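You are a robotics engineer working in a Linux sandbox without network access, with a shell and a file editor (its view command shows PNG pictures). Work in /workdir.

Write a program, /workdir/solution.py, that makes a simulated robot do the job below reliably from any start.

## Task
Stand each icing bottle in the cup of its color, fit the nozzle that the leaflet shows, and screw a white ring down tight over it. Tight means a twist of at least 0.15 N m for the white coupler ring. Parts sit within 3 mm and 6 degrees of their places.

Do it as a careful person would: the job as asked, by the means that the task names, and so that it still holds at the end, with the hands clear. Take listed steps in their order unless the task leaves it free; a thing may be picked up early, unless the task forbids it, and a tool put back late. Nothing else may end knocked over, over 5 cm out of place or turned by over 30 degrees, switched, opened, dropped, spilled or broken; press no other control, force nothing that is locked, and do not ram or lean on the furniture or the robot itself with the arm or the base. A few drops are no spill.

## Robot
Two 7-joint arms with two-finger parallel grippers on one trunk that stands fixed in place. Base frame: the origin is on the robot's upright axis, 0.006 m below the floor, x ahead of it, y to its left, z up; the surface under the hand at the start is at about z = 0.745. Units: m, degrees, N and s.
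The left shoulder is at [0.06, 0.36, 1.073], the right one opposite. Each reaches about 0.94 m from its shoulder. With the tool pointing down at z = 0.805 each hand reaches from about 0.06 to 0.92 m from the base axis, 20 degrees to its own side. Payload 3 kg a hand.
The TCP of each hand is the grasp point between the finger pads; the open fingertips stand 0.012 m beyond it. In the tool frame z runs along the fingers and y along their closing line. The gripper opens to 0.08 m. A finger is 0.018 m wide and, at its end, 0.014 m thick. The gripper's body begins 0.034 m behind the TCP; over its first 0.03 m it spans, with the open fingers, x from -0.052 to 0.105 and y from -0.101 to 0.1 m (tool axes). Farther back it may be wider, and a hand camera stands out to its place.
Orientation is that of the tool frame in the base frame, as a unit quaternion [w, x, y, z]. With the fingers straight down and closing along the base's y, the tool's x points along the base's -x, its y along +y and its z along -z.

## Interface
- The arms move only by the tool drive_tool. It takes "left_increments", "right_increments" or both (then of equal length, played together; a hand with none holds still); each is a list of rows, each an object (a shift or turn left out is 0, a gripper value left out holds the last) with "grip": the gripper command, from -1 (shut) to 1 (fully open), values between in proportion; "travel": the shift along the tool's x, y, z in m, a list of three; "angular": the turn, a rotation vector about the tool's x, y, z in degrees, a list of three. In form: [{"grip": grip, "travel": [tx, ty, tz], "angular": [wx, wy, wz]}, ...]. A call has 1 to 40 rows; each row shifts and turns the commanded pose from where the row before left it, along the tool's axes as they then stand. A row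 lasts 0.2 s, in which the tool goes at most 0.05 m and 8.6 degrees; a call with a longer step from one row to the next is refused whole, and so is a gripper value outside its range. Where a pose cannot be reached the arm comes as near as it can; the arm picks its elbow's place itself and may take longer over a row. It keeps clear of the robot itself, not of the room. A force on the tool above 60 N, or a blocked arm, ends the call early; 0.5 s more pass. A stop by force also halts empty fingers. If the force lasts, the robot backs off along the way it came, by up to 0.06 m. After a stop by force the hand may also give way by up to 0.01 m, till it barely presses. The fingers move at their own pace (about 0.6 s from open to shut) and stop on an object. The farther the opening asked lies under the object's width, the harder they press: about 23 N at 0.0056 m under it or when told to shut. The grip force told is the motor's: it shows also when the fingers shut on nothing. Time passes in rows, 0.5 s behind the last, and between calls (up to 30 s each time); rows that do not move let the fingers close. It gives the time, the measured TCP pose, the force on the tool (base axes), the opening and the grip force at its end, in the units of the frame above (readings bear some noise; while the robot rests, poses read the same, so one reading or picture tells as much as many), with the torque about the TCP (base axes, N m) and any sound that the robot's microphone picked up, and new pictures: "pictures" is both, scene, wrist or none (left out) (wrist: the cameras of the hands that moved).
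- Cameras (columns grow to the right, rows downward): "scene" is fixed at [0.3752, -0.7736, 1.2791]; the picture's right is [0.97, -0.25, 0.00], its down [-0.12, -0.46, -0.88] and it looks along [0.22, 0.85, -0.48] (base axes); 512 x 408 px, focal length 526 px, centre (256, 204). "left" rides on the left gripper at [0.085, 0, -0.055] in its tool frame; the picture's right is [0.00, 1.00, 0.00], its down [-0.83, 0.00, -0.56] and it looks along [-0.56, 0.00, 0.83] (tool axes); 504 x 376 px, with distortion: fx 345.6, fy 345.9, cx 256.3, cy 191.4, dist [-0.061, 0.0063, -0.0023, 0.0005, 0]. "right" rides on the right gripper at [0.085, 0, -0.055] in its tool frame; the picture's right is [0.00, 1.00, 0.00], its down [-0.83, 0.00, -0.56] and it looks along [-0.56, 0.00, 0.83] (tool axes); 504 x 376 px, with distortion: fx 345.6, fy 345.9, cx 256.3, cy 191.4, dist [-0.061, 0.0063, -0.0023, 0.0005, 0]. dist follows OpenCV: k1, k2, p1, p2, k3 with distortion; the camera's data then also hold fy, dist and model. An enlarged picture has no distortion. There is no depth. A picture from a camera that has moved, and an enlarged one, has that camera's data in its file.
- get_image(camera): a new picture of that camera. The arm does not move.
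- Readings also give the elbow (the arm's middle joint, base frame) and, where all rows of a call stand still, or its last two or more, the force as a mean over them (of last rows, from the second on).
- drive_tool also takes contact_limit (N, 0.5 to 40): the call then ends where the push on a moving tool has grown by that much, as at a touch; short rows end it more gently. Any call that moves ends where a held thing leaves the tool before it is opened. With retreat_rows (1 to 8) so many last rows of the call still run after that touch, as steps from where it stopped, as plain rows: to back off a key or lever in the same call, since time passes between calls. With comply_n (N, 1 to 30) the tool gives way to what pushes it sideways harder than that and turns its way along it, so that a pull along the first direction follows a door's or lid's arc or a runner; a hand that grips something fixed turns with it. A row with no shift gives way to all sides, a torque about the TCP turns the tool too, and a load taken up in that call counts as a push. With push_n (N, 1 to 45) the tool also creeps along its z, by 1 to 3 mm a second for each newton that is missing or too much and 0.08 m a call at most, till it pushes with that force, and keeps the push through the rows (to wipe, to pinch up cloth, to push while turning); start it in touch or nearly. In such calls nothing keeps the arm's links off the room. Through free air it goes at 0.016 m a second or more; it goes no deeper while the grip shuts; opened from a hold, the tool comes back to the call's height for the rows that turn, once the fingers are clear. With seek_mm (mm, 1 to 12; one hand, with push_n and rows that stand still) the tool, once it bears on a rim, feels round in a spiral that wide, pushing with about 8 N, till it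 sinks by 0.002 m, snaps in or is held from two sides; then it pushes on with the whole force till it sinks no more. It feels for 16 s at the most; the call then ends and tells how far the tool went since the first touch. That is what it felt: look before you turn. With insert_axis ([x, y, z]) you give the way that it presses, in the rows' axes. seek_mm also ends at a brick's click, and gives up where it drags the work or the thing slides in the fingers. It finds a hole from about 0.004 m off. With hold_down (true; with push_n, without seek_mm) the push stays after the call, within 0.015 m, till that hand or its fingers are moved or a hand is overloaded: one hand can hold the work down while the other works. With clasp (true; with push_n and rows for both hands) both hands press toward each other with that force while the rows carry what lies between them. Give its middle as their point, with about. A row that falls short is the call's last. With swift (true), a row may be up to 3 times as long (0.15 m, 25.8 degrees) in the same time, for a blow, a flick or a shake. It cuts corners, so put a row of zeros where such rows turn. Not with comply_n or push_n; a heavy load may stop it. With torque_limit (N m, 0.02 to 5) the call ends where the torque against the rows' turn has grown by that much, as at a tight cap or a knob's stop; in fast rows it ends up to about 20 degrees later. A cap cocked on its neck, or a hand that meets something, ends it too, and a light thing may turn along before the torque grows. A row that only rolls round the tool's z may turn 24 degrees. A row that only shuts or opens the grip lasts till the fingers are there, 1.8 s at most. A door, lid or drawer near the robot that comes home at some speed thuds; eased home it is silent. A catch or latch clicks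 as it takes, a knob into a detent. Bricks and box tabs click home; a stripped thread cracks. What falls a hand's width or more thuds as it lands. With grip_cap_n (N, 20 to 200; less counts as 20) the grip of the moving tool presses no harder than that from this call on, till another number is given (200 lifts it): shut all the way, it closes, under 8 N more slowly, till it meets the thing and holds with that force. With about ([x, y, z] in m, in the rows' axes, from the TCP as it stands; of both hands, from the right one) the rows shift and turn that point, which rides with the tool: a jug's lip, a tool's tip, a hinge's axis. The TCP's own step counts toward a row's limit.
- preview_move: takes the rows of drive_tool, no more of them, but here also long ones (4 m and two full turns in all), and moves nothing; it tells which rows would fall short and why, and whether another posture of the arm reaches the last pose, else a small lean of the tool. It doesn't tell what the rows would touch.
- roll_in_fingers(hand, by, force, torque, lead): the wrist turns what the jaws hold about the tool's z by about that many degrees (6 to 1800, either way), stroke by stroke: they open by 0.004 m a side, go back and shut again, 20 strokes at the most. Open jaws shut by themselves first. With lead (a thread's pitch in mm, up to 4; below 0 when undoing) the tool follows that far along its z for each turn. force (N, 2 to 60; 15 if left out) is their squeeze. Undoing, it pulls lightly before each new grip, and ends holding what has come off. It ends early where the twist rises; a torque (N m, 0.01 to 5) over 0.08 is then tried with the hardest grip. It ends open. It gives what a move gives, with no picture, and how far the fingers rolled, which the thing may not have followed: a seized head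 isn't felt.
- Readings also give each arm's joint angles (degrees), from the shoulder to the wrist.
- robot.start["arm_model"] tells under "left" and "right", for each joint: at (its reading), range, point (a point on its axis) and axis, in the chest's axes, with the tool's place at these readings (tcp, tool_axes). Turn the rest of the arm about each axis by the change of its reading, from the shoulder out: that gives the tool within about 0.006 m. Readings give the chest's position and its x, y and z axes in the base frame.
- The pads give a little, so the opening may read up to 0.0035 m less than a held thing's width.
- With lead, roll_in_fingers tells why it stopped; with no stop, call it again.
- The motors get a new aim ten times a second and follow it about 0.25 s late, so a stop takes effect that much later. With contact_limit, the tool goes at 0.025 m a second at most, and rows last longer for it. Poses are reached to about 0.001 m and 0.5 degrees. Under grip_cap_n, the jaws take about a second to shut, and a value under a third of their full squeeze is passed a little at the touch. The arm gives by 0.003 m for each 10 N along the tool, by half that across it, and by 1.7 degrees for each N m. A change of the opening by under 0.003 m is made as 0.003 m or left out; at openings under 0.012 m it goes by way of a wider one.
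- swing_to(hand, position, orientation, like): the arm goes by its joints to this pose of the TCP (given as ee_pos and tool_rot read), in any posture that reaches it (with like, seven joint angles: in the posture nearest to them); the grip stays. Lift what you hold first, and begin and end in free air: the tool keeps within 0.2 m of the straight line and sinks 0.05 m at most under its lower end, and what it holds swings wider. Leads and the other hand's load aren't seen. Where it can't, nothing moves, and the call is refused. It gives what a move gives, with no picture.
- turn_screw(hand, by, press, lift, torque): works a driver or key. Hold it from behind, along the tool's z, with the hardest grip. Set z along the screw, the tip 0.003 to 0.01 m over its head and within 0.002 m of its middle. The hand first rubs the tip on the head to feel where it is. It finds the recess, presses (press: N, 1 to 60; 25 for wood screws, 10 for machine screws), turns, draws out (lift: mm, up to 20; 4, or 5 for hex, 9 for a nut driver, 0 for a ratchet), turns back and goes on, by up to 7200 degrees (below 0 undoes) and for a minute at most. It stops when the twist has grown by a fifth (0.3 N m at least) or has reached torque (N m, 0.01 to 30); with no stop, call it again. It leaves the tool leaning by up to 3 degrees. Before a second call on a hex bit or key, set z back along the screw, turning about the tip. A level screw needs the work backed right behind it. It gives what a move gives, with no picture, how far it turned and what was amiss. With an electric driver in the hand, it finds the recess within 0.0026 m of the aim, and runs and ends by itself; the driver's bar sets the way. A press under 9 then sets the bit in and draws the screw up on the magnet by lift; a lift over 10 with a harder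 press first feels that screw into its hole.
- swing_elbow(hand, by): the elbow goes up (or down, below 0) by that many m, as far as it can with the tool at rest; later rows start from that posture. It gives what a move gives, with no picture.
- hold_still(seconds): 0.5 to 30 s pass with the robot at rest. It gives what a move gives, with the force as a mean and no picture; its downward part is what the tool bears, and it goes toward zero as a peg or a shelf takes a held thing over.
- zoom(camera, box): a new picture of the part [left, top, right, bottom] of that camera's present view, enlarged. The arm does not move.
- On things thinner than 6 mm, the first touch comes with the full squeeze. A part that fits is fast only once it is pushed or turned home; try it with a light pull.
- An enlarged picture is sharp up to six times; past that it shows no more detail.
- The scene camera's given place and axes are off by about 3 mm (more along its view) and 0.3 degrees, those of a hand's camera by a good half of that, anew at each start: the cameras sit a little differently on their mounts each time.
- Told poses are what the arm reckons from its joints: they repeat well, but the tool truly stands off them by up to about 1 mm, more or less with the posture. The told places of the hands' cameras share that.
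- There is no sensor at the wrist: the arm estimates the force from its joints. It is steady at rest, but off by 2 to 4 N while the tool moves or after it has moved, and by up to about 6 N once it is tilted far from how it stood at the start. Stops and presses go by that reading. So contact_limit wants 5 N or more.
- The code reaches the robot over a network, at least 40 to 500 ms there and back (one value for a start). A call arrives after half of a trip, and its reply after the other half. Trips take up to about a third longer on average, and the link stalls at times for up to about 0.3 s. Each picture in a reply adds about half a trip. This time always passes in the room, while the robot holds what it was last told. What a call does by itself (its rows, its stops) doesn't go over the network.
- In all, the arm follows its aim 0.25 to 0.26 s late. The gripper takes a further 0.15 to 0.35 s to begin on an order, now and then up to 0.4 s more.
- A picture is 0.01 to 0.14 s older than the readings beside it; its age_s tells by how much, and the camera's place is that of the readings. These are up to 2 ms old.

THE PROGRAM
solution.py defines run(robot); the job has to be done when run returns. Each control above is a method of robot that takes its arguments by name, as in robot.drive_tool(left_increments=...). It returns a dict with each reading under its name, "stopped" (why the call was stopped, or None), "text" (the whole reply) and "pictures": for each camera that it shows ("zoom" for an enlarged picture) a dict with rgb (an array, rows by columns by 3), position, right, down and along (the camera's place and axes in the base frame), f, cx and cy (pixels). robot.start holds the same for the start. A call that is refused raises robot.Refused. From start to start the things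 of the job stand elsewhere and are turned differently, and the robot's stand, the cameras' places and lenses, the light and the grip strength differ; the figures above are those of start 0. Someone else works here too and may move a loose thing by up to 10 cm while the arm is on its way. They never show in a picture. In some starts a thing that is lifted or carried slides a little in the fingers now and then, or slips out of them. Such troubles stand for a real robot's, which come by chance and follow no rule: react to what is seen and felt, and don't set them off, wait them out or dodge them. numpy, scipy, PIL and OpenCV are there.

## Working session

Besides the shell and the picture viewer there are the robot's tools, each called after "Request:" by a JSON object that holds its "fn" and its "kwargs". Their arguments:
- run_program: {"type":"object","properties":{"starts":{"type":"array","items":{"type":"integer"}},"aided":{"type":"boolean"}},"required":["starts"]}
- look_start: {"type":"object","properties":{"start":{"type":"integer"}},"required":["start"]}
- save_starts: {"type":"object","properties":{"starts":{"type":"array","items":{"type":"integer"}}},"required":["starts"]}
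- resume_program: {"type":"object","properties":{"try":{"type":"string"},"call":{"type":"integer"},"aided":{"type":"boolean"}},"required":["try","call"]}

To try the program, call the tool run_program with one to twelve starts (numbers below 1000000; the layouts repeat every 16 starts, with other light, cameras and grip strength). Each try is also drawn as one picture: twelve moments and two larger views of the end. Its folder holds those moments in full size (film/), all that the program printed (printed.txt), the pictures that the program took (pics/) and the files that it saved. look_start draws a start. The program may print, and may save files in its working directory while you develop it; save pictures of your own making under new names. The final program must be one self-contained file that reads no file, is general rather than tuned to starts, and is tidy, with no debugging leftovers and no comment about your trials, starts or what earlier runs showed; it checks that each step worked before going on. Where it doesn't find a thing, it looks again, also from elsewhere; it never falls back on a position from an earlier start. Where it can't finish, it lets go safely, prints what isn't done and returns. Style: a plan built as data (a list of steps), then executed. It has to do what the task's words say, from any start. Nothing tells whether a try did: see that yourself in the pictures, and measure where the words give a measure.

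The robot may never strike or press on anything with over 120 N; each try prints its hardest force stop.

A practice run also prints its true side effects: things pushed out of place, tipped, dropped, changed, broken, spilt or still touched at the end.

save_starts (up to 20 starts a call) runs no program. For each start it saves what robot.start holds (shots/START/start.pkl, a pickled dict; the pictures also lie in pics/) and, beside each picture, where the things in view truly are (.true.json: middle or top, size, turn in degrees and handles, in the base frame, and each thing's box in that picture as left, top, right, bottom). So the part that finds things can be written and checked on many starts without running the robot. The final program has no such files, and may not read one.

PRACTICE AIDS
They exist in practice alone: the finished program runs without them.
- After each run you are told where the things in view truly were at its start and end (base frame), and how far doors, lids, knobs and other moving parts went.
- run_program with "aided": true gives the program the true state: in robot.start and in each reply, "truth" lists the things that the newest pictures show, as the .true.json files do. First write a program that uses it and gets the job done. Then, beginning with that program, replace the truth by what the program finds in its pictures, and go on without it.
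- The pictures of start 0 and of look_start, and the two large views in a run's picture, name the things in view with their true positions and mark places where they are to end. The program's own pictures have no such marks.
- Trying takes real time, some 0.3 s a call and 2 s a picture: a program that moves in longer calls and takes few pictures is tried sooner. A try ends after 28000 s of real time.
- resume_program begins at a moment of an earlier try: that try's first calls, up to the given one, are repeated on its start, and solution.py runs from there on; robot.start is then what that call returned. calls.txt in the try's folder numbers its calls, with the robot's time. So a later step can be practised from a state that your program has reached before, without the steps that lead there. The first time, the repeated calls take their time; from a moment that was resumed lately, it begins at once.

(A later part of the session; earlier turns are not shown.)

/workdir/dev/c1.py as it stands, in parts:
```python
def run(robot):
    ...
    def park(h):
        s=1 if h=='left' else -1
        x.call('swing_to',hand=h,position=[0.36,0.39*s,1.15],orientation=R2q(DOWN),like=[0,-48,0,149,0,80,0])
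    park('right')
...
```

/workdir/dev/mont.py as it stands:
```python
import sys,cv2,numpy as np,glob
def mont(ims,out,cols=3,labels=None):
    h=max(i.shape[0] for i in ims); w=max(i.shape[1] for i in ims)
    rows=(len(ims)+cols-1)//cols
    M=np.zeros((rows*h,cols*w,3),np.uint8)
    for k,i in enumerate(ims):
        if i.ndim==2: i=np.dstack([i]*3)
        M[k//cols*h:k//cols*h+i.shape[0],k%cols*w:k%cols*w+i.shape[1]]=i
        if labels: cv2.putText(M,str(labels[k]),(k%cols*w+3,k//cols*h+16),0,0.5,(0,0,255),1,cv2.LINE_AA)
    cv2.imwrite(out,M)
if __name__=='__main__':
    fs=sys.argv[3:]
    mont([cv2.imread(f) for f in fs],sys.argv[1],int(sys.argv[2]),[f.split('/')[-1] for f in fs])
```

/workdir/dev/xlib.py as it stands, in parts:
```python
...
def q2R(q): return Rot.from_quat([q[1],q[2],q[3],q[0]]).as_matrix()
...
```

View /workdir/dev/v.png

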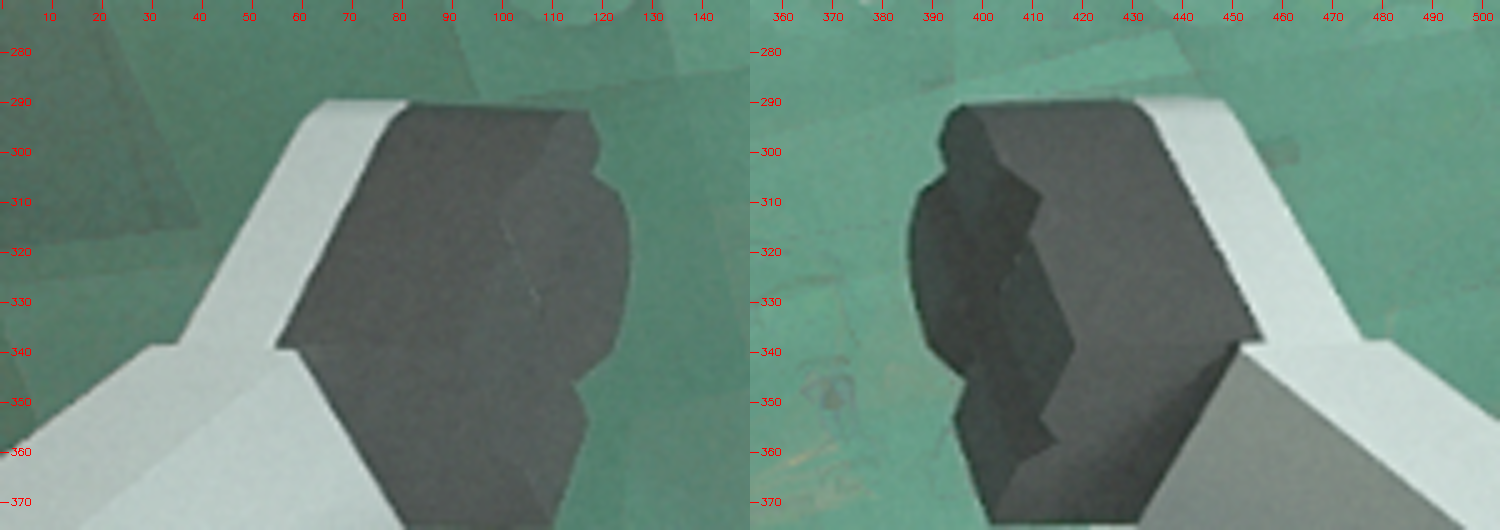

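```bash
cd /workdir; cat > src/00_head.py <<'EOF'
"""Icing set: stand each bottle in its cup, fit its nozzle, screw a ring down tight.

All parts are solids of revolution.  They are found, in any pose, by matching their
outlines to the edges in several pictures of the hand cameras.  The job is a list of
steps (see make_plan); each step looks before it acts, checks what came of it, and is
taken up again if a part was moved, slid in the fingers or fell.

Lengths are in metres and angles in degrees, unless a table of sizes says millimetres.
"""
import itertools
from collections import namedtuple
from dataclasses import dataclass, replace

import cv2
import numpy as np
from scipy import ndimage
from scipy.spatial import cKDTree
from scipy.spatial.transform import Rotation

MM = 0.001
X, Y, Z = np.eye(3)
DOWN = np.diag([-1.0, 1.0, -1.0])  # tool axes with the fingers straight down


# ------------------------------------------------------------------------ geometry

def norm(v):
    return np.linalg.norm(v, axis=-1)


def unit(v):
    return v / np.maximum(norm(v), 1e-12)[..., None]


def turn(axis, degrees):
    return Rotation.from_rotvec(np.radians(degrees) * np.asarray(axis)).as_matrix()


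def angle(a, b):
    return np.degrees(np.arctan2(norm(np.cross(a, b)), np.sum(a * b, axis=-1)))


def angle_about(a, b, axis):
    return np.degrees(np.arctan2(np.cross(a, b) @ axis, a @ b))


def swing(a, b):
    """The smallest rotation that takes direction a to direction b."""
    return turn(unit(np.cross(a, b + [1e-9, 2e-9, 0])), angle(a, b))


def wrap(degrees):
    return (degrees + 180) % 360 - 180


def lattice(*ranges):
    """All points whose coordinates come from the given ranges."""
    return np.stack(np.meshgrid(*ranges, indexing='ij'), -1).reshape(-1, len(ranges))


def spaced(low, high, step):
    return np.linspace(low, high, int(np.ceil((high - low) / step)) + 1)


class Pose(namedtuple('Pose', 'pos rot')):
    """A frame: its origin, and its axes as the columns of a matrix."""

    @property
    def axis(self):
        return self.rot[:, 2]

    def world(self, points):
        return points @ self.rot.T + self.pos

    def local(self, points):
        return (points - self.pos) @ self.rot

    def inverse(self):
        return Pose(-self.pos @ self.rot, self.rot.T)

    def shifted(self, by):
        return Pose(self.pos + by, self.rot)

    def __matmul__(self, other):
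        return Pose(self.world(other.pos), self.rot @ other.rot)


EOF
cat > src/10_shapes.py <<'EOF'
# -------------------------------------------------------------------------- shapes

class Solid:
    """A solid of revolution about z, at its nominal size.

    outer and inner list (radius, height) in mm from the base up; a third entry marks a
    circle that shows as an edge even where it is no part of the silhouette.
    """

    def __init__(self, name, outer, inner=()):
        self.name = name
        corners = list(outer) + list(inner[::-1] or [(0, outer[-1][1]), (0, 0)])
        self.corners = np.array([c[:2] for c in corners]) * MM
        self.marked = np.array([len(c) > 2 for c in corners])
        self.outer = self.corners[:len(outer)]
        self.inner = self.corners[len(outer):][::-1]
        self.radius, self.height = self.corners.max(0)
        self.reach = np.hypot(self.radius, self.height / 2)
        self.sides = np.roll(self.corners, -1, 0) - self.corners
        self.normals = unit(self.sides[:, ::-1] * [1, -1])
        self.skin = np.concatenate([
            self.circle(*(corner + share * side), 2.5 * MM)[0]
            for corner, side in zip(self.corners, self.sides)
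            for share in spaced(0, 1, 2.5 * MM / norm(side))[:-1]])

    @staticmethod
    def circle(radius, height, step):
        """Points of a circle about z, and their outward directions."""
        a = np.linspace(0, 2 * np.pi, int(2 * np.pi * radius / step) + 1, endpoint=False)
        out = np.stack([np.cos(a), np.sin(a), 0 * a], -1)
        return radius * out + height * Z, out

    def contains(self, points, slack=0.25 * MM):
        r, z = np.hypot(points[..., 0], points[..., 1]), points[..., 2]
        return ((z > slack) & (z < self.height - slack)
                & (r < np.interp(z, self.outer[:, 1], self.outer[:, 0]) - slack)
                & (r > np.interp(z, self.inner[:, 1], self.inner[:, 0]) + slack))

    def hides(self, points, eye):
        """Which of the points the solid screens from the eye."""
        rays = unit(eye - points)
        gap = self.height / 2 * Z - points
        nearest = np.sum(gap * rays, -1)
        close = norm(gap - nearest[:, None] * rays) < self.reach
        along = nearest[close, None] + np.linspace(-self.reach, self.reach, 40)
        probes = points[close, None] + along[..., None] * rays[close, None]
        close[close] = (self.contains(probes) & (along > 0)).any(1)
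        return close

    def outline(self, eye, step):
        """Points and tangents of the edges that an eye at this place sees."""
        points, tangents = [], []
        bearing, off_axis = np.arctan2(eye[1], eye[0]), np.hypot(eye[0], eye[1])
        for i, ((r, z), (nr, nz), side) in enumerate(zip(self.corners, self.normals, self.sides)):
            rim, out = self.circle(r, z, step)
            sight = np.stack([np.sum((eye - rim) * out, -1), eye[2] - rim[:, 2]], -1)
            before, after = sight @ self.normals[i - 1] > 0, sight @ self.normals[i] > 0
            convex = self.normals[i - 1] @ side < 0
            shown = (before | after if convex else before & after) if self.marked[i] \
                else (before != after) & convex
            points.append(rim[shown])
            tangents.append(out[shown][:, [1, 0, 2]] * [-1, 1, 0])
            graze = nr * r + nz * (z - eye[2])
            if nr > 0 and abs(graze) < nr * off_axis:
                stations = (r, z) + np.arange(step / 2, norm(side), step)[:, None] * unit(side)
                for a in bearing + np.arccos(graze / (nr * off_axis)) * np.array([-1, 1]):
                    plane = np.array([[np.cos(a), np.sin(a), 0], Z])
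                    points.append(stations @ plane)
                    tangents.append(np.tile(unit(side) @ plane, (len(stations), 1)))
        points, tangents = np.concatenate(points), np.concatenate(tangents)
        seen = ~self.hides(points, eye)
        return points[seen], tangents[seen]


class Wire:
    """Straight edges, given by their ends in mm, that are always in sight."""
    height = 0.0

    def __init__(self, segments):
        self.segments = np.array(segments) * MM
        self.reach = norm(self.segments).max()

    def outline(self, eye, step):
        runs = [(a + np.arange(step / 2, norm(b - a), step)[:, None] * unit(b - a), unit(b - a))
                for a, b in self.segments]
        return (np.concatenate([points for points, _ in runs]),
                np.concatenate([np.tile(way, (len(points), 1)) for points, way in runs]))


def nozzle_solid(tip):
    return Solid('nozzle', [(15.1, 0), (15.1, 1.2), (12.9, 1.21), (12.9, 12), (tip, 42)],
                 [(12, 0, 'edge'), (12, 12), (tip - 1, 42, 'edge')])


BOTTLE = Solid('bottle', [(25, 0), (25, 54.5), (15.85, 62.5, 'edge'), (15.85, 76), (9.55, 76.01),
                          (9.55, 82), (8, 85.8), (6.9, 86, 'edge')])
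RING = Solid('ring', [(20.8, 0), (20.8, 16, 'edge')],
             [(16.4, 0, 'edge'), (16.4, 14), (13.55, 14.01, 'edge'), (13.55, 16, 'edge')])
CUP = Solid('cup', [(31.2, 0, 'edge'), (31.2, 18.3, 'edge')],
            [(26.2, 0, 'edge'), (26.2, 16), (28.4, 18.3, 'edge')])
NOZZLES = {'gold': nozzle_solid(6.8), 'silver': nozzle_solid(4.4), 'blue': nozzle_solid(5.6)}


@dataclass(eq=False)
class Thing:
    """A shape at a size and a place; match tells how well the pictures bore that out."""
    shape: object
    scale: float
    pose: Pose
    colour: str = ''
    match: float = 0.0

    @property
    def middle(self):
        return self.station(self.shape.height / 2)

    @property
    def tilt(self):
        return angle(self.pose.axis, Z)

    @property
    def skin(self):
        return self.pose.world(self.shape.skin * self.scale)

    def station(self, height):
        """The point of the axis at this nominal height."""
        return self.pose.pos + self.pose.axis * height * self.scale

    def nominal(self, points):
        return self.pose.local(points) / self.scale

    def hides(self, points, eye):
        return self.shape.hides(self.nominal(points), self.nominal(eye))

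    def outline(self, eye, step):
        points, tangents = self.shape.outline(self.nominal(eye), step)
        return self.pose.world(points * self.scale), tangents @ self.pose.rot.T


EOF
cat > src/20_vision.py <<'EOF'
# -------------------------------------------------------------------------- vision

def sample(image, pixels):
    """Interpolated values of an image at pixels given as column + 1j * row."""
    flat = np.reshape(pixels, (len(pixels), -1))
    values = cv2.remap(image, np.float32(flat.real), np.float32(flat.imag), cv2.INTER_LINEAR)
    return values.reshape(np.shape(pixels) + image.shape[2:])


def as_complex(pairs):
    return pairs[..., 0] + 1j * pairs[..., 1]


def as_pairs(numbers):
    return np.float32(np.stack([numbers.real, numbers.imag], -1))


class View:
    """A picture, redrawn stereographically so that small shapes are nowhere skewed.

    Pixels are complex numbers.  An edge's direction is kept squared, which makes the two
    ways of crossing it the same.
    """

    def __init__(self, picture, shift=0.0, screens=()):
        self.eye = np.array(picture['position']) + shift
        self.axes = np.array([picture[key] for key in ('right', 'down', 'along')]).T
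        rows, columns = picture['rgb'].shape[:2]
        lens = np.array([[picture['f'], 0, picture['cx'] - PIXEL_OFFSET],
                         [0, picture.get('fy', picture['f']), picture['cy'] - PIXEL_OFFSET],
                         [0, 0, 1]])
        k1, k2, p1, p2, k3 = distortion = np.array(picture.get('dist', np.zeros(5)), float)
        spots = lattice(np.linspace(0, columns - 1, 9), np.linspace(0, rows - 1, 9))
        flat = as_complex(cv2.undistortPoints(spots[:, None], lens, distortion))
        extent = as_pairs(2 * flat.ravel() / (1 + np.sqrt(1 + abs(flat.ravel()) ** 2)))
        self.focal = columns / np.ptp(extent[:, 0])
        self.centre = -self.focal * complex(*extent.min(0))
        row, column = np.mgrid[:int(self.focal * np.ptp(extent[:, 1])), :columns]
        bent = (column + 1j * row - self.centre) / self.focal
        flat = bent / (1 - abs(bent) ** 2 / 4)
        r2 = abs(flat) ** 2
        flat = (flat * (1 + r2 * (k1 + r2 * (k2 + r2 * k3)))
                + complex(p2, p1) * 2 * r2 + complex(p2, -p1) * flat ** 2)
        u, v = flat.real * lens[0, 0] + lens[0, 2], flat.imag * lens[1, 1] + lens[1, 2]
        self.rgb = sample(np.float32(picture['rgb']), u + 1j * v)
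        valid = np.uint8((u > 0) & (u < columns - 1) & (v > 0) & (v < rows - 1))
        for corners in screens:
            cv2.fillConvexPoly(valid, cv2.convexHull(np.int32(as_pairs(self.project(corners)))), 0)
        self.valid = cv2.erode(valid, np.ones((7, 7)), borderValue=0)
        self.find_edges()

    def find_edges(self):
        level = cv2.GaussianBlur(np.log(self.rgb + 25), (0, 0), 0.8)
        slope = (cv2.Scharr(level, -1, 1, 0) + 1j * cv2.Scharr(level, -1, 0, 1)) / 32
        shade = slope.mean(-1, keepdims=True)
        squared = (shade ** 2 + 2 * (slope - shade) ** 2).mean(-1) * self.valid
        size = np.float32(np.sqrt(abs(squared)))
        self.faint = max(0.012, 3 * np.percentile(size[self.valid > 0], 40))
        self.gradient = as_pairs(squared)
        way = squared / (size ** 2 + 1e-12)
        row, column = np.indices(size.shape)
        here, across = column + 1j * row, np.sqrt(way)
        crest = (size >= sample(size, here + across)) & (size > sample(size, here - across))
        self.edges = as_pairs(way * crest * self.sureness(size))

    def sureness(self, contrast):
        return np.clip(contrast / self.faint - 0.6, 0, 1)

    def project(self, points):
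        seen = (points - self.eye) @ self.axes
        return self.centre + 2 * self.focal * as_complex(seen) / (norm(seen) + seen[..., 2])

    def index(self, pixels):
        rows, columns = self.valid.shape
        return (np.int32(np.clip(pixels.imag + 0.5, 0, rows - 1)) * columns
                + np.int32(np.clip(pixels.real + 0.5, 0, columns - 1)))

    def sees(self, points):
        return self.valid.take(self.index(self.project(points))) > 0

    def grain(self, points):
        """Metres per pixel at these points."""
        seen = points - self.eye
        return (norm(seen) + seen @ self.axes[:, 2]) / (2 * self.focal)

    def cover(self, things):
        """Mask of the pixels that the things fill."""
        mask = np.zeros_like(self.valid)
        for thing in things:
            dots = np.zeros_like(mask)
            dots.put(self.index(self.project(thing.skin)), 1)
            size = 2 * int(1.5 * MM / self.grain(thing.middle) + 1) + 1
            mask |= cv2.dilate(dots, np.ones((size, size)))
        return mask

    def nearest_edges(self, pixels, normals, span):
        """For each pixel, the offset along its normal to a like edge, and that edge's merit."""
        offsets = np.arange(-np.ceil(2 * span) - 1, np.ceil(2 * span) + 1.1, 0.5)
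        squared = as_complex(sample(self.gradient, pixels[:, None] + normals[:, None] * offsets))
        along = np.maximum((squared * np.conj(normals[:, None] ** 2)).real, 0)
        contrast = np.sqrt(along)
        low, mid, high = contrast[:, :-4], contrast[:, 2:-2], contrast[:, 4:]
        peak = (mid >= contrast[:, 1:-3]) & (mid > contrast[:, 3:-1])
        place = offsets[2:-2] + np.clip((high - low) / (4 * mid - 2 * low - 2 * high + 1e-9), -0.5, 0.5)
        merit = peak * self.sureness(mid) * (along / (abs(squared) + 1e-12))[:, 2:-2] ** 2
        merit *= np.exp(-0.5 * (place / span) ** 2)
        best = np.arange(len(pixels)), (merit * mid ** 0.3).argmax(1)
        return place[best], merit[best]


def visible_outline(thing, view, others):
    step = max(2.5 * view.grain(thing.middle), 1.2 * MM)
    points, tangents = thing.outline(view.eye, step)
    seen = view.sees(points)
    for other in others:
        seen[seen] = ~other.hides(points[seen], view.eye)
    return points[seen], tangents[seen]


# How far a fit may go: shifts (mm), turns (degrees) and size (percent).
ANY_POSE = (20, 20, 20, 30, 30, 30, 0)
UPRIGHT = (20, 20, 20, 0, 0, 0, 0)
LEVEL = (20, 20, 0, 0, 0, 0, 0)
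ANY_SIZE = (20, 20, 20, 0, 0, 0, 5)


def refine(thing, views, freedom=ANY_POSE, others=(), spans=(2.5, 1.6, 1.0, 0.7), axes=np.eye(3)):
    """Pull a thing's outline onto the edges of the views, seeking them spans mm away."""
    thing = replace(thing, match=0.0)
    allowed = np.array(freedom) * np.repeat([MM, np.radians(1), 0.01], [3, 3, 1])
    others = [o for o in others if norm(o.middle - thing.middle) < 0.15]
    moved = np.zeros(7)
    for span in spans:
        outlines = [(view, *visible_outline(thing, view, others)) for view in views]
        outlines = [(view, thing.nominal(points), tangents @ thing.pose.rot)
                    for view, points, tangents in outlines if len(points) > 8]
        if not outlines:
            return replace(thing, match=0.0)
        for _ in range(2):
            rows, offsets, merits = [], [], []
            for view, points, tangents in outlines:
                points, tiny = thing.pose.world(points * thing.scale), 1e-5
                pixels = view.project(points)
                normals = 1j * (view.project(points + tiny * tangents @ thing.pose.rot.T) - pixels)
                normals /= abs(normals) + 1e-12
                rates = view.project(points[:, None] + tiny * np.eye(3)) - pixels[:, None]
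                rates = (rates * np.conj(normals[:, None])).real / tiny
                lever = points - thing.middle
                rows.append(np.c_[rates @ axes, np.cross(lever, rates) @ axes, np.sum(lever * rates, 1)])
                offset, merit = view.nearest_edges(
                    pixels, normals, max(span * MM / view.grain(thing.middle), 0.8))
                offsets.append(offset)
                merits.append(merit)
            rows, offsets, merits = map(np.concatenate, (rows, offsets, merits))
            rows = rows * allowed
            weighted = rows.T * merits * 0.2
            step = np.linalg.solve(weighted @ rows + np.eye(7), weighted @ offsets - moved)
            moved += step
            step *= allowed
            middle = thing.middle + axes @ step[:3]
            rot = Rotation.from_rotvec(axes @ step[3:6]).as_matrix() @ thing.pose.rot
            thing.scale *= 1 + step[6]
            thing.pose = Pose(middle - rot[:, 2] * thing.scale * thing.shape.height / 2, rot)
            thing.match = merits.sum() / (len(merits) + 8)
    return thing


class Search:
    """Scores many poses of a shape at once against the edges that known things leave over."""
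    POINTS = 48
    templates = {}

    def __init__(self, views, known, near):
        self.views, self.fields, self.free = views, [], []
        for view in views:
            blur = max(1.5 * MM / view.grain(near), 1.3)
            free = view.valid & ~view.cover(known)
            field = cv2.GaussianBlur(view.edges * free[..., None], (0, 0), blur)
            field = as_complex(field) * blur * np.sqrt(2 * np.pi)
            self.fields.append(np.complex64(field / np.maximum(abs(field), 1)))
            self.free.append(free)

    @classmethod
    def template(cls, shape):
        """Flat outlines of a shape (points, squared normals), seen 0 to 180 degrees off its axis."""
        if shape not in cls.templates:
            outlines = []
            for off_axis in np.arange(2.5, 180, 5):
                frame = Pose(shape.height / 2 * Z, turn(Y, off_axis))
                points, tangents = shape.outline(frame.world(0.3 * Z), 0.7 * MM)
                ends = frame.local(np.stack([points, points + 1e-4 * tangents]))
                flat, ahead = as_complex(ends) * 0.3 / (0.3 - ends[..., 2])
                length = np.cumsum(abs(ahead - flat))
                picks = np.searchsorted(length, (np.arange(cls.POINTS) + 0.5) / cls.POINTS * length[-1])
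                way = (ahead - flat)[picks]
                outlines.append((flat[picks], -(way / abs(way)) ** 2))
            cls.templates[shape] = np.complex64(outlines)
        return cls.templates[shape]

    def busy(self, middles, reach):
        """Which places have edges around them in most views that show them."""
        votes = np.zeros(len(middles))
        for view, field, free in zip(self.views, self.fields, self.free):
            at = view.index(view.project(middles))
            size = int(2 * reach / np.median(view.grain(middles))) | 1
            amount = cv2.blur(abs(field), (size, size)).take(at)
            votes += free.take(at) * np.where(amount > 0.07, 1, -2)
        return votes > 0

    def scores(self, shape, scale, middles, axes):
        total, counted = np.zeros(len(middles)), np.zeros(len(middles))
        for view, field, free in zip(self.views, self.fields, self.free):
            seen = view.sees(middles)
            sight, pixels = unit(view.eye - middles[seen]), view.project(middles[seen])
            facing = np.sum(sight * axes[seen], -1)
            across = unit(facing[:, None] * sight - axes[seen] + 1e-9)
            zoom = (view.project(middles[seen] + MM * across) - pixels) / MM
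            outline = self.template(shape)[np.int32(np.degrees(np.arccos(0.9999 * facing)) / 5)]
            at = view.index(np.complex64(pixels)[:, None] + np.complex64(zoom * scale)[:, None] * outline[:, 0])
            agreement = (field.take(at) * np.conj(outline[:, 1])).mean(1)
            total[seen] += (agreement * np.conj(zoom / (abs(zoom) + 1e-9)) ** 2).real
            counted[seen] += free.take(at).mean(1)
        return total / (counted + 0.5)

    def best(self, shape, scale, middles, axes, count):
        """The count best distinct poses out of those given by middles and axes."""
        parts = [slice(i, i + 20000) for i in range(0, len(middles), 20000)]
        scores = np.concatenate([[]] + [self.scores(shape, scale, middles[p], axes[p]) for p in parts])
        found, left = [], np.argsort(-scores)[:20000]
        while len(left) and len(found) < count and scores[left[0]] > 0.12:
            middle, axis = middles[left[0]], axes[left[0]]
            pose = Pose(middle - axis * scale * shape.height / 2, swing(Z, axis))
            found.append(Thing(shape, scale, pose, match=scores[left[0]]))
            left = left[(norm(middles[left] - middle) > 0.5 * shape.reach) | (axes[left] @ axis < 0.8)]
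        return found


EOF
cat > dev/vlib.py <<'EOF'
import sys,glob,pickle,time
sys.path.insert(0,'/workdir/dev')
PIXEL_OFFSET=0.5
exec(''.join(open(f).read() for f in sorted(glob.glob('/workdir/src/*.py'))))
from mont import mont
np.set_printoptions(precision=4,suppress=True,linewidth=170)
def draw(view,things,centre=None,half=0.05,size=250,others=(),gamma=0.7):
    if centre is None: c=complex(*view.valid.shape[::-1])/2; k=1; W,H=view.valid.shape[::-1]
    else: c=view.project(np.array(centre)); k=size/(2*half/view.grain(np.array(centre))); W=H=size
    M=np.array([[k,0,W/2-k*c.real],[0,k,H/2-k*c.imag]])
    im=cv2.warpAffine(np.uint8(255*(np.clip(view.rgb[...,::-1],0,255)/255)**gamma),M,(W,H),flags=cv2.INTER_CUBIC)
    for i,t in enumerate(things):
        P,_=visible_outline(t,view,[o for o in others if o is not t])
        for p in (view.project(P)-c)*k+complex(W/2,H/2): cv2.circle(im,(int(round(p.real*16)),int(round(p.imag*16))),10,[(0,0,255),(255,255,0),(255,0,255)][i%3],-1,cv2.LINE_AA,4)
    return im
EOF
cat > dev/f2.py <<'EOF'
from vlib import *
# back-project finger edges from one picture, then average the mount error over all saved starts
CAMP=np.array([0.085,0,-0.055]); A=np.array([[0,1,0],[-0.8259,0,-0.5639],[-0.5639,0,0.8259]]).T
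v,T,st=pickle.load(open('/workdir/data/s106.pkl','rb')); p=[p for t,c,p in v if c=='right'][0]
K=np.array([[p['f'],0,p['cx']-.5],[0,p['fy'],p['cy']-.5],[0,0,1]])
def bp(u,v,ax,val):
    n=cv2.undistortPoints(np.array([[[u,v]]],float),K,p['dist'])[0,0]; d=A@[n[0],n[1],1]; return (CAMP+d*(val/1000-CAMP[ax])/d[ax])*1000
L=[((66,289.5,0,8.3),(114,291.5,0,8.3)),((77,294.5,0,8.8),(55.5,337.5,0,8.8)),((59.5,295,0,8.8),(35.5,337,0,8.8)),((59.5,340.5,0,8.8),(79.5,373,0,-8)),((28,339.5,0,9.2),(4,358.3,0,9.8))]
R=[((447,289.3,0,8.3),(398,290.4,0,8.3)),((435,294.5,0,8.8),(456,337,0,8.8)),((452,295,0,8.8),(475,336,0,8.8)),((450.5,339.5,0,8.8),(431.3,373,0,-8)),((483,338.3,0,9.2),(502,352.6,0,9.8))]
for a,b in zip(L,R): print([bp(*q).round(1) for q in a],[bp(*q).round(1) for q in b])
EOF
cd dev; python3 f2.py
```

```text
[array([  8.3, -53.6,   7.8]), array([  8.3, -39.6,   7.5])] [array([ 8.3, 54. ,  7.9]), array([ 8.3, 39.8,  7.9])]
[array([  8.8, -49.4,   5.8]), array([  8.8, -49.3,  -7.5])] [array([ 8.8, 49.4,  5.8]), array([ 8.8, 49.3, -7.4])]
[array([  8.8, -54.3,   5.5]), array([  8.8, -54.5,  -7.6])] [array([ 8.8, 54.2,  5.5]), array([ 8.8, 54.2, -7.3])]
[array([  8.8, -48. ,  -8.3]), array([ -8. , -48.5,  -7.7])] [array([ 8.8, 47.6, -8. ]), array([-8. , 48.2, -7.6])]
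[array([  9.2, -55.7,  -8.6]), array([  9.8, -58.5, -14. ])] [array([ 9.2, 55.6, -8.2]), array([  9.8,  57.9, -12.5])]
```

```bash
cd /workdir/dev; cat > f3.py <<'EOF'
from vlib import *
from xlib import q2R
E=np.array([((8.3,13.0,7.8),(8.3,0.5,7.7)),((8.8,9.25,5.8),(8.8,9.2,-7.45)),((8.8,14.15,5.5),(8.8,14.25,-7.45)),((8.8,7.7,-8.15),(-8,8.25,-7.65)),((9.2,15.55,-8.4),(9.8,18.1,-13.25))])
def wire(w): 
    e=E+[0,w*500,0]; return Wire(np.concatenate([e,e*[1,-1,1]]))
res=[];ims=[]
sts=[pickle.load(open(f,'rb')) for f in glob.glob('../shots/*/start.pkl')]+[pickle.load(open(f,'rb'))[2] for f in glob.glob('../data/s*.pkl')]
t0=time.time()
for st in sts:
    for h in ('left','right'):
        v=View(st['pictures'][h]); tool=Pose(np.array(st[h+'_ee_pos']),q2R(st[h+'_tool_rot'])); W=wire(st[h+'_gripper_width'])
        fits=[refine(Thing(W,1,tool.shifted(tool.rot@s*MM)),[v],UPRIGHT,spans=(1.5,0.8,0.3)) for s in lattice([0],[-3,0,3],[-3,0,3])]
        f=max(fits,key=lambda t:t.match); res.append([*tool.local(f.pose.pos)*1e3,f.match,sum(x.match>f.match-.03 for x in fits)])
        ims.append((f.match,draw(v,[f])[250:]))
res=np.array(res); print(time.time()-t0,len(res)); print(res.mean(0),res.std(0),res.min(0),res.max(0)); print(res[0::2].mean(0),res[1::2].mean(0))
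A=np.array([[0,1,0],[-0.8259,0,-0.5639],[-0.5639,0,0.8259]]).T
print((res[:,:3]@A).std(0))
ims.sort(key=lambda a:a[0]); mont([i for _,i in ims[:6]],'v.png',3,[round(m,2) for m,_ in ims[:6]])
EOF
python3 f3.py
```

```text
7.152278661727905 96
[0.5366 0.5963 1.1616 0.8284 4.3333] [1.2777 1.2213 1.9409 0.0403 1.2047] [-2.4642 -2.826  -3.2305  0.5729  2.    ] [3.4749 4.3476 5.5767 0.8861 6.    ]
[0.3946 0.8358 0.7655 0.8341 4.5   ] [0.6786 0.3567 1.5576 0.8226 4.1667]
[1.2213 1.0627 2.0665]
```

View /workdir/dev/v.png

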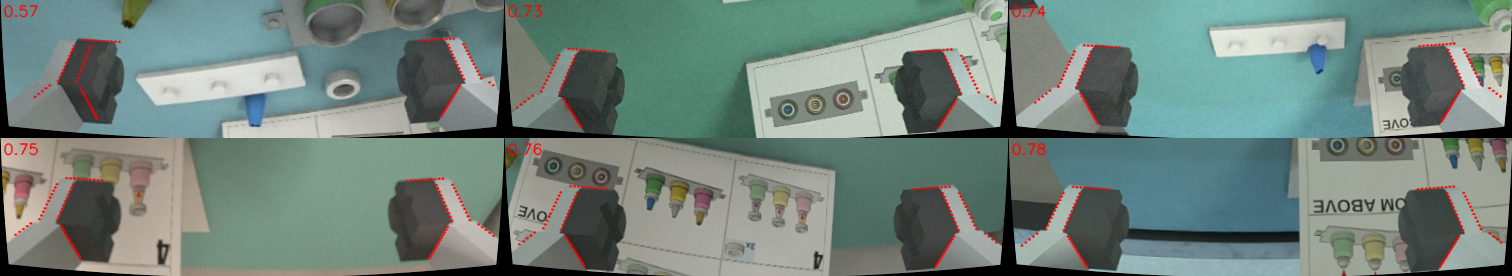

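```bash
cd /workdir; cat > src/15_gripper.py <<'EOF'
# ------------------------------------------------------------------------- gripper

FINGERTIP = 12 * MM  # how far the fingertips stand beyond the tool's centre point
PALM = 34 * MM       # and how far behind it the gripper's body begins

# Rounded boxes in the tool frame, in mm: low corner, high corner, rounding.
# A finger's y counts from the face of its pad.
FINGER = np.array([(-9, 0, -8, 9, 14.5, 12, 0), (-10, 4, -15, 10, 20, -8, 0),
                   (-10.5, 4, -34, 10.5, 26.5, -15, 0)])
BODY = np.array([(-22, -102, -60, 22, 102, -34, 0), (-32, -102, -105, 32, 102, -60, 0),
                 (-52, -35, -83, -28, 35, -45, 0), (94, -4, -67, 94, 4, -67, 19),
                 (30, -8, -100, 90, 8, -70, 0), (0, 0, -170, 0, 0, -135, 52),
                 (0, 0, -250, 0, 0, -200, 65)])
FINGER_EDGES = np.array([((8.8, 13.0, 9.0), (8.8, 0.5, 8.9)), ((9.3, 9.25, 7.0), (9.3, 9.2, -6.25)),
                         ((9.3, 14.15, 6.7), (9.3, 14.25, -6.25)), ((9.3, 7.7, -6.95), (-7.5, 8.25, -6.45)),
                         ((9.7, 15.55, -7.2), (10.3, 18.1, -12.05))])


class Gripper:
    """The room that a gripper takes up at some opening."""

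    def __init__(self, opening):
        self.opening = opening
        boxes = np.concatenate([FINGER, FINGER, BODY]) * MM
        self.centres = (boxes[:, :3] + boxes[:, 3:6]) / 2
        self.halves = (boxes[:, 3:6] - boxes[:, :3]) / 2
        self.rounding = boxes[:, 6]
        self.is_finger = np.arange(len(boxes)) < 2 * len(FINGER)
        self.centres[self.is_finger, 1] += opening / 2
        self.centres[:len(FINGER), 1] *= -1

    def gaps(self, tool, points):
        """Distance from each box to the nearest of the points."""
        beyond = abs(np.float32(tool.local(points))[:, None] - self.centres) - self.halves
        beyond = np.maximum(beyond, 0)
        return np.sqrt(np.einsum('pbi,pbi->pb', beyond, beyond).min(0, initial=1)) - self.rounding

    def lows(self, tool):
        """Height of the lowest point of each box."""
        return tool.world(self.centres)[:, 2] - self.halves @ abs(tool.rot[2]) - self.rounding

    def finger_corners(self, tool):
        corners = self.centres[:, None] + self.halves[:, None] * lattice(*[(-1, 1)] * 3)
        return tool.world(corners[self.is_finger])

    def finger_edges(self):
        edges = FINGER_EDGES + self.opening / 2 / MM * Y
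        return Wire(np.concatenate([edges, edges * [1, -1, 1]]))


EOF
cat >> dev/vlib.py <<'EOF'
from xlib import q2R
CAMP=np.array([0.085,0,-0.055]); CAMAX=np.array([[0,1,0],[-0.8259,0,-0.5639],[-0.5639,0,0.8259]]).T
def toolof(p):
    R=np.array([p['right'],p['down'],p['along']]).T@CAMAX.T; return Pose(p['position']-R@CAMP,R)
def mount(p,w=0.0802):
    v=View(p); tool=toolof(p); W=Gripper(w).finger_edges()
    f=max([refine(Thing(W,1,tool.shifted(tool.rot@s*MM)),[v],UPRIGHT,spans=(1.5,0.8,0.3)) for s in lattice([-2,2],[-2,2],[-4,0,4])],key=lambda t:t.match)
    return -tool.local(f.pose.pos)
def load(s,folder='data'):
    pics,T,st=pickle.load(open(f'/workdir/{folder}/s{s}.pkl','rb'))
    m={h:mount(st['pictures'][h]) for h in ('left','right')}
    mk=lambda c,p: View(p,toolof(p).rot@m[c],Gripper(0.08).finger_corners(toolof(p)))
    return [mk(c,p) for t,c,p in pics if t=='survey'],[mk(c,p) for t,c,p in pics if t!='survey'],T,st,m
STARTS=[98,101,102,103,104,106,107,109,110,111,113,124]
EOF
cat > dev/v1.py <<'EOF'
from vlib import *
ims=[]
for s in STARTS:
    t0=time.time(); V,L,T,st,m=load(s); t1=time.time()
    S=Search(V,[],np.array([0.6,0,0.745]))
    g=lattice(spaced(0.35,0.85,3*MM),spaced(-0.45,0.45,3*MM),[0.755])
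    g=g[S.busy(g,0.035)]; g=np.concatenate([g+Z*d for d in (-0.008,0,0.008)])
    c=S.best(CUP,1.0,g,np.tile(Z,(len(g),1)),8); t2=time.time()
    r=[refine(x,V,ANY_SIZE) for x in c]
    b=[t for t in T if 'bottle' in t['name']][0]
    print(s,len(g),'%.1f %.1f %.1f'%(t1-t0,t2-t1,time.time()-t2),'true s %.3f z %.4f'%(b['size'][2]/0.086,b['centre'][2]-b['size'][2]/2+0.004))
    for x,y in list(zip(c,r))[:5]: print('   %.2f %.2f'%(x.match,y.match),y.pose.pos,'%.3f'%y.scale)
EOF
cd dev; python3 v1.py
```

```text
98 71337 0.7 0.4 0.5 true s 0.977 z 0.7430
   0.64 0.42 [ 0.5562 -0.157   0.7361] 0.999
   0.63 0.40 [0.5609 0.0088 0.7353] 0.995
   0.61 0.38 [ 0.5586 -0.072   0.7372] 0.989
   0.55 0.36 [0.5605 0.0114 0.7508] 0.969
   0.55 0.36 [ 0.5562 -0.1582  0.752 ] 0.993
101 67716 0.7 0.3 0.4 true s 1.012 z 0.7405
   0.70 0.46 [0.5658 0.1528 0.7452] 0.987
   0.69 0.47 [0.5695 0.0663 0.7449] 1.001
   0.67 0.41 [ 0.5734 -0.0209  0.7392] 0.965
   0.63 0.38 [ 0.5722 -0.0152  0.7515] 0.988
   0.40 0.23 [ 0.6137 -0.3748  0.7371] 0.950
102 67125 0.7 0.3 0.4 true s 1.070 z 0.7450
   0.66 0.40 [0.6579 0.0955 0.745 ] 0.994
   0.65 0.40 [0.6379 0.1827 0.7436] 0.990
   0.64 0.41 [0.6806 0.0061 0.7458] 0.983
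   0.38 0.24 [0.6698 0.0965 0.741 ] 0.997
   0.37 0.23 [ 0.6037 -0.2737  0.7473] 0.952
103 70485 0.6 0.3 0.4 true s 1.070 z 0.7390
   0.68 0.46 [0.6997 0.0179 0.7426] 1.008
   0.65 0.40 [0.6539 0.1951 0.7395] 0.995
   0.65 0.42 [0.6754 0.1054 0.7445] 1.003
   0.57 0.36 [0.6507 0.1967 0.7507] 0.999
   0.44 0.34 [0.5864 0.0202 0.7372] 0.935
104 67251 0.6 0.3 0.4 true s 0.965 z 0.7505
   0.67 0.46 [0.5496 0.0358 0.7435] 0.993
   0.60 0.36 [ 0.5503 -0.0447  0.7529] 0.982
   0.59 0.37 [0.5452 0.1201 0.7449] 0.990
   0.58 0.34 [ 0.5531 -0.0452  0.7377] 0.987
   0.36 0.25 [0.6459 0.1921 0.7359] 0.970
106 56220 0.6 0.3 0.4 true s 1.012 z 0.7425
   0.64 0.41 [0.6348 0.056  0.7451] 0.982
   0.64 0.39 [ 0.6472 -0.027   0.7435] 0.980
   0.61 0.40 [ 0.6616 -0.1115  0.7459] 0.960
   0.45 0.31 [ 0.6577 -0.0291  0.7399] 0.987
   0.38 0.26 [0.6465 0.054  0.7398] 0.985
107 57348 0.6 0.3 0.4 true s 1.000 z 0.7470
   0.66 0.40 [0.6671 0.0065 0.7444] 0.990
   0.65 0.40 [0.654  0.0895 0.7463] 0.984
   0.65 0.44 [ 0.6791 -0.0777  0.7532] 0.982
   0.54 0.34 [ 0.6847 -0.0782  0.7393] 0.965
   0.42 0.27 [0.6676 0.0869 0.7401] 0.983
109 61014 0.6 0.3 0.4 true s 0.977 z 0.7450
   0.64 0.39 [ 0.6378 -0.0396  0.7454] 0.966
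   0.63 0.39 [0.6439 0.0445 0.737 ] 0.982
   0.62 0.37 [0.6492 0.1287 0.7372] 0.986
   0.61 0.43 [0.6466 0.1267 0.7511] 0.976
   0.58 0.43 [0.6415 0.0442 0.7506] 0.970
110 63579 0.6 0.3 0.4 true s 1.023 z 0.7360
   0.68 0.45 [ 0.5716 -0.1312  0.7394] 0.973
   0.68 0.44 [ 0.5831 -0.0451  0.7387] 0.979
   0.65 0.42 [ 0.5605 -0.218   0.7372] 0.981
   0.55 0.36 [ 0.572  -0.1267  0.7501] 0.993
   0.53 0.36 [ 0.5819 -0.0404  0.749 ] 0.983
111 62790 0.6 0.3 0.4 true s 1.081 z 0.7445
   0.69 0.43 [0.613  0.2095 0.7451] 1.012
   0.67 0.41 [0.6165 0.1173 0.7447] 1.008
   0.65 0.43 [0.6228 0.0239 0.7437] 0.996
   0.40 0.25 [ 0.6392 -0.2311  0.7358] 0.959
   0.39 0.26 [ 0.5242 -0.2609  0.7435] 0.972
113 66147 0.6 0.3 0.4 true s 1.012 z 0.7405
   0.66 0.42 [ 0.6459 -0.0123  0.7377] 0.979
   0.65 0.42 [0.6339 0.0694 0.7364] 0.987
   0.65 0.42 [ 0.6584 -0.0966  0.7443] 0.963
   0.58 0.38 [0.6298 0.0716 0.749 ] 0.980
   0.55 0.38 [ 0.6452 -0.0147  0.7477] 1.000
124 69687 0.6 0.3 0.5 true s 1.012 z 0.7365
   0.65 0.41 [ 0.5558 -0.1142  0.7388] 0.999
   0.62 0.42 [ 0.5558 -0.2007  0.7377] 0.977
   0.62 0.40 [ 0.5563 -0.0295  0.7388] 0.985
   0.54 0.32 [ 0.5541 -0.0247  0.7511] 0.993
   0.54 0.33 [ 0.5542 -0.1951  0.7498] 1.010
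```

```bash
cd /workdir/dev; cat > v2.py <<'EOF'
from vlib import *
for s in STARTS:
    pics,T,st=pickle.load(open(f'/workdir/data/s{s}.pkl','rb'))
    g=lambda n:[t for t in T if n in t['name']][0]['size']
    print(s,g('pink'),g('gold'),g('ring'),g('peg'))
ims=[]
for s,c,sc in ((111,[0.6165,0.1173,0.7445],1.081),(104,[0.5475,0.0365,0.7505],0.965)):
    V,L,T,st,m=load(s)
    t=Thing(CUP,sc,Pose(np.array(c),np.eye(3))); t=refine(t,V,LEVEL); print(t.match,t.pose.pos)
    vs=[v for v in V if v.sees(t.middle)][:5]
    ims+=[draw(v,[],t.middle,size=300) for v in vs]+[np.zeros((300,300,3),np.uint8)]*(5-len(vs)); ims+=[draw(v,[t],t.middle,size=300) for v in vs]+[np.zeros((300,300,3),np.uint8)]*(5-len(vs))
mont(ims,'v.png',5)
EOF
python3 v2.py
```

```text
98 [0.049, 0.049, 0.084] [0.03, 0.03, 0.041] [0.041, 0.041, 0.016] [0.194, 0.058, 0.017]
101 [0.051, 0.051, 0.087] [0.031, 0.031, 0.042] [0.042, 0.042, 0.016] [0.202, 0.061, 0.018]
102 [0.054, 0.054, 0.092] [0.033, 0.033, 0.045] [0.045, 0.045, 0.017] [0.214, 0.064, 0.019]
103 [0.054, 0.054, 0.092] [0.033, 0.033, 0.045] [0.045, 0.045, 0.017] [0.215, 0.064, 0.019]
104 [0.048, 0.048, 0.083] [0.029, 0.029, 0.04] [0.04, 0.04, 0.015] [0.192, 0.058, 0.017]
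106 [0.05, 0.05, 0.087] [0.031, 0.031, 0.042] [0.042, 0.042, 0.016] [0.201, 0.06, 0.018]
107 [0.05, 0.05, 0.086] [0.03, 0.03, 0.042] [0.042, 0.042, 0.016] [0.199, 0.06, 0.018]
109 [0.049, 0.049, 0.084] [0.03, 0.03, 0.041] [0.041, 0.041, 0.016] [0.195, 0.059, 0.018]
110 [0.051, 0.051, 0.088] [0.031, 0.031, 0.043] [0.043, 0.043, 0.016] [0.204, 0.061, 0.018]
111 [0.054, 0.054, 0.093] [0.033, 0.033, 0.045] [0.045, 0.045, 0.017] [0.215, 0.065, 0.019]
113 [0.05, 0.05, 0.087] [0.031, 0.031, 0.042] [0.042, 0.042, 0.016] [0.201, 0.06, 0.018]
124 [0.051, 0.051, 0.087] [0.031, 0.031, 0.042] [0.042, 0.042, 0.016] [0.202, 0.061, 0.018]
0.37844128815046424 [0.6165 0.1176 0.7445]
0.4110478395737059 [0.5483 0.0364 0.7505]
```

View /workdir/dev/v.png

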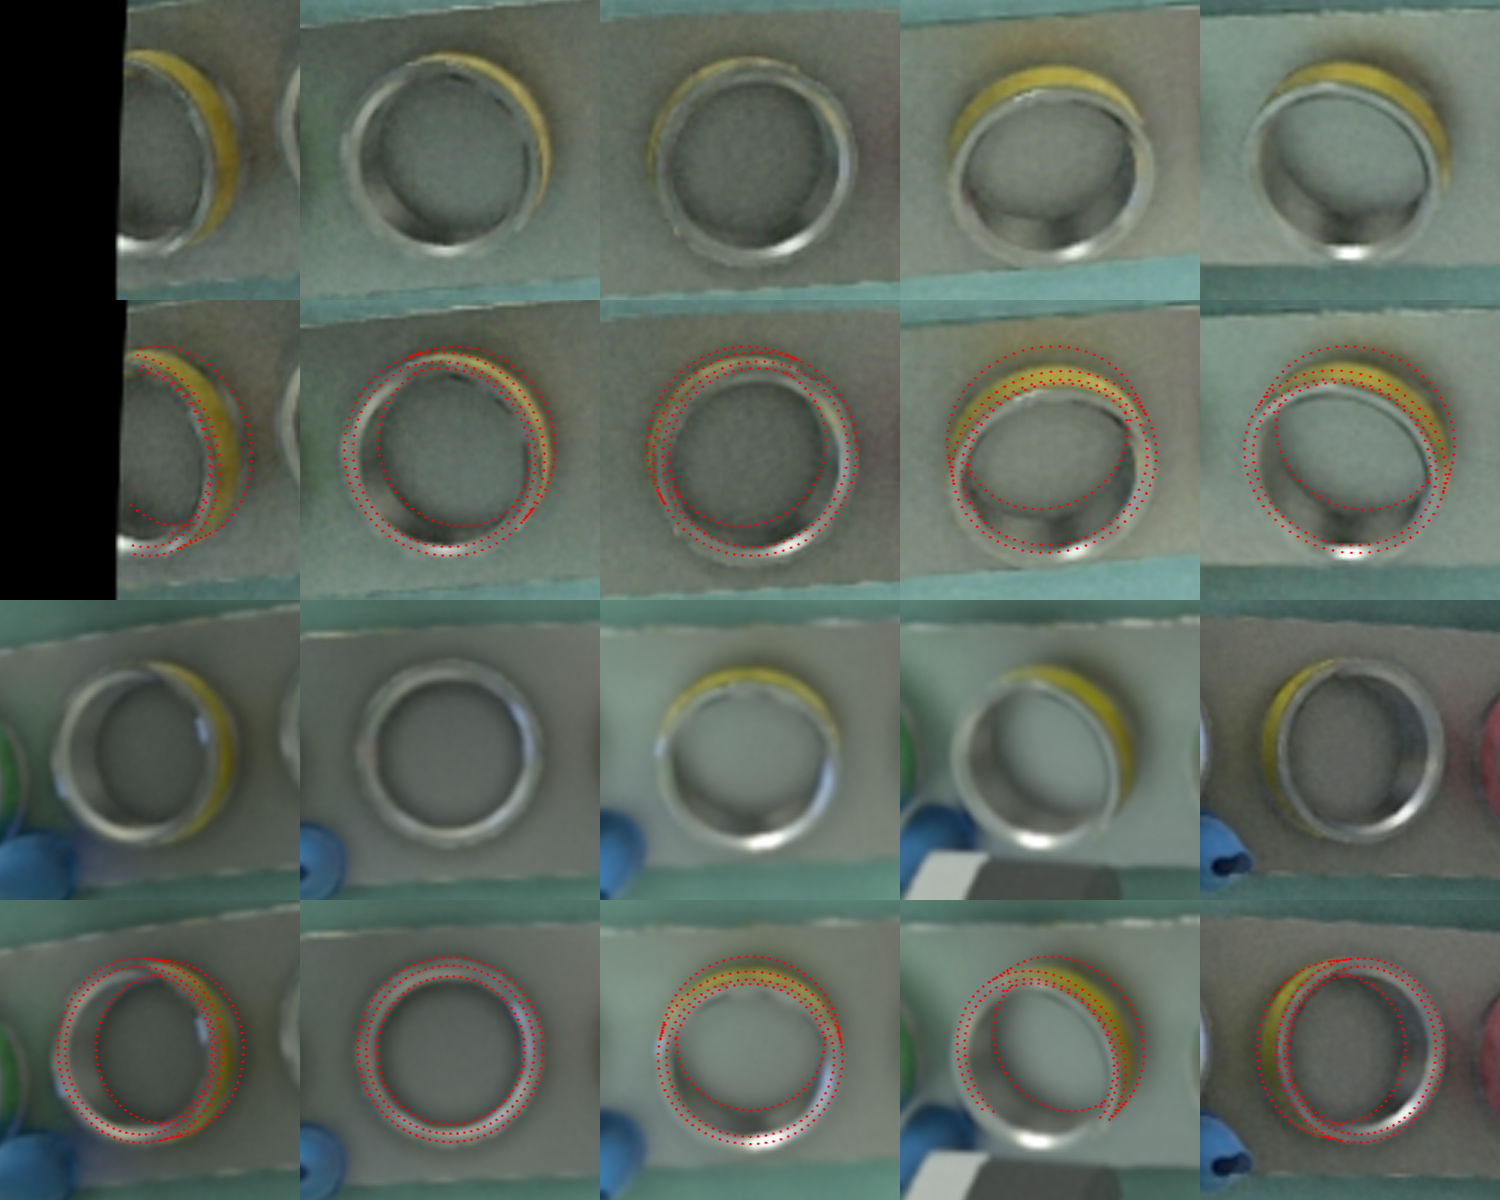

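```bash
cd /workdir/dev; cat >> vlib.py <<'EOF'
def tscale(T): return [t for t in T if 'peg' in t['name']][0]['size'][0]/0.2
def tthings(T,s=None):
    s=s or tscale(T); out=[]
    for t in T:
        n=t['name'].split()
        sh=BOTTLE if n[-1]=='bottle' else RING if n[-1]=='ring' else NOZZLES[n[0]] if n[-1]=='nozzle' else None
        if sh is None: continue
        th=Thing(sh,s,Pose(np.array(t['centre'])-Z*sh.height*s/2,np.eye(3)),n[0]); th.ttilt=t.get('tilt',0); out.append(th)
    return out
EOF
cat > v3.py <<'EOF'
from vlib import *
allr={}
for s in STARTS:
    V,L,T,st,m=load(s); line='%d s=%.3f'%(s,tscale(T))
    for kind in ('ring','bottle','nozzle'):
        R=[]
        for t in tthings(T):
            if t.shape.name!=kind or t.ttilt>3: continue
            f=refine(t,V,ANY_SIZE); R.append([*(f.pose.pos-t.pose.pos)*1e3,100*(f.scale/t.scale-1),f.match])
        allr.setdefault(kind,[]).extend(R); line+='  '+kind+str(np.mean(R,0).round(2))
    print(line)
for k,R in allr.items(): print(k,np.mean(R,0),np.std(R,0),np.min(R,0)[-1])
EOF
python3 v3.py
```

```text
98 s=0.970  ring[-0.23 -0.19  0.8   0.27  0.67]  bottle[-1.05  1.1   3.94 -0.78  0.73]  nozzle[-0.44 -0.37 -0.24 -1.34  0.48]
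101 s=1.010  ring[-1.59  0.    1.21  0.1   0.66]  bottle[-0.56  0.44  4.   -1.06  0.75]  nozzle[ 0.34  0.08  1.06 -1.3   0.5 ]
102 s=1.070  ring[0.4  0.41 0.13 0.46 0.64]  bottle[-0.91  1.32  3.12 -0.93  0.73]  nozzle[ 0.12  0.52  0.64 -2.    0.48]
103 s=1.075  ring[-2.22  0.22  2.01  0.03  0.76]  bottle[-1.89 -0.16  3.47 -0.74  0.76]  nozzle[-1.82  0.24  1.68 -1.22  0.56]
104 s=0.960  ring[-0.62  0.25  1.17  0.3   0.73]  bottle[ 0.43  1.14  3.34 -0.08  0.67]  nozzle[ 0.65  0.37  0.34 -0.93  0.49]
106 s=1.005  ring[-0.36 -0.65  1.66  0.41  0.71]  bottle[-0.49  0.11  4.54 -0.42  0.69]  nozzle[-0.72 -0.35  2.86 -1.77  0.45]
107 s=0.995  ring[-0.8   1.48  1.06 -0.22  0.66]  bottle[-0.58  0.27  4.59 -1.48  0.69]  nozzle[-0.8   1.76  1.71 -1.91  0.54]
109 s=0.975  ring[-0.1   0.48  1.08  0.    0.66]  bottle[-1.7   0.26  3.47 -0.68  0.72]  nozzle[ 0.75  0.85  1.29 -0.36  0.44]
110 s=1.020  ring[-0.85  0.21  0.42  0.67  0.7 ]  bottle[ 0.04  0.41  2.61 -0.43  0.68]  nozzle[-0.32 -0.26  0.57 -0.77  0.58]
111 s=1.075  ring[-0.66 -0.59  0.79  0.51  0.7 ]  bottle[-0.11  0.22  2.18 -0.67  0.69]  nozzle[-0.57 -0.44 -0.45 -0.81  0.52]
113 s=1.005  ring[-0.42  1.05  0.85  0.45  0.65]  bottle[ 0.15  0.74  2.8  -0.99  0.68]  nozzle[-0.88  0.47  2.56 -3.84  0.57]
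124 s=1.010  ring[-0.27  0.22  1.08  0.05  0.66]  bottle[-0.29  0.71  3.78 -0.55  0.67]  nozzle[-0.46  0.33  0.17 -1.37  0.51]
ring [-0.6444  0.2413  1.0191  0.2519  0.6841] [0.79   0.676  0.8219 0.3647 0.0475] 0.5762683907303907
bottle [-0.5799  0.5481  3.4856 -0.7329  0.7042] [0.8273 0.6078 1.1245 0.5641 0.0518] 0.5776938075022495
nozzle [-0.3157  0.2764  0.9381 -1.3911  0.5089] [0.8087 0.6752 1.2344 2.3033 0.0632] 0.36183642684179346
```

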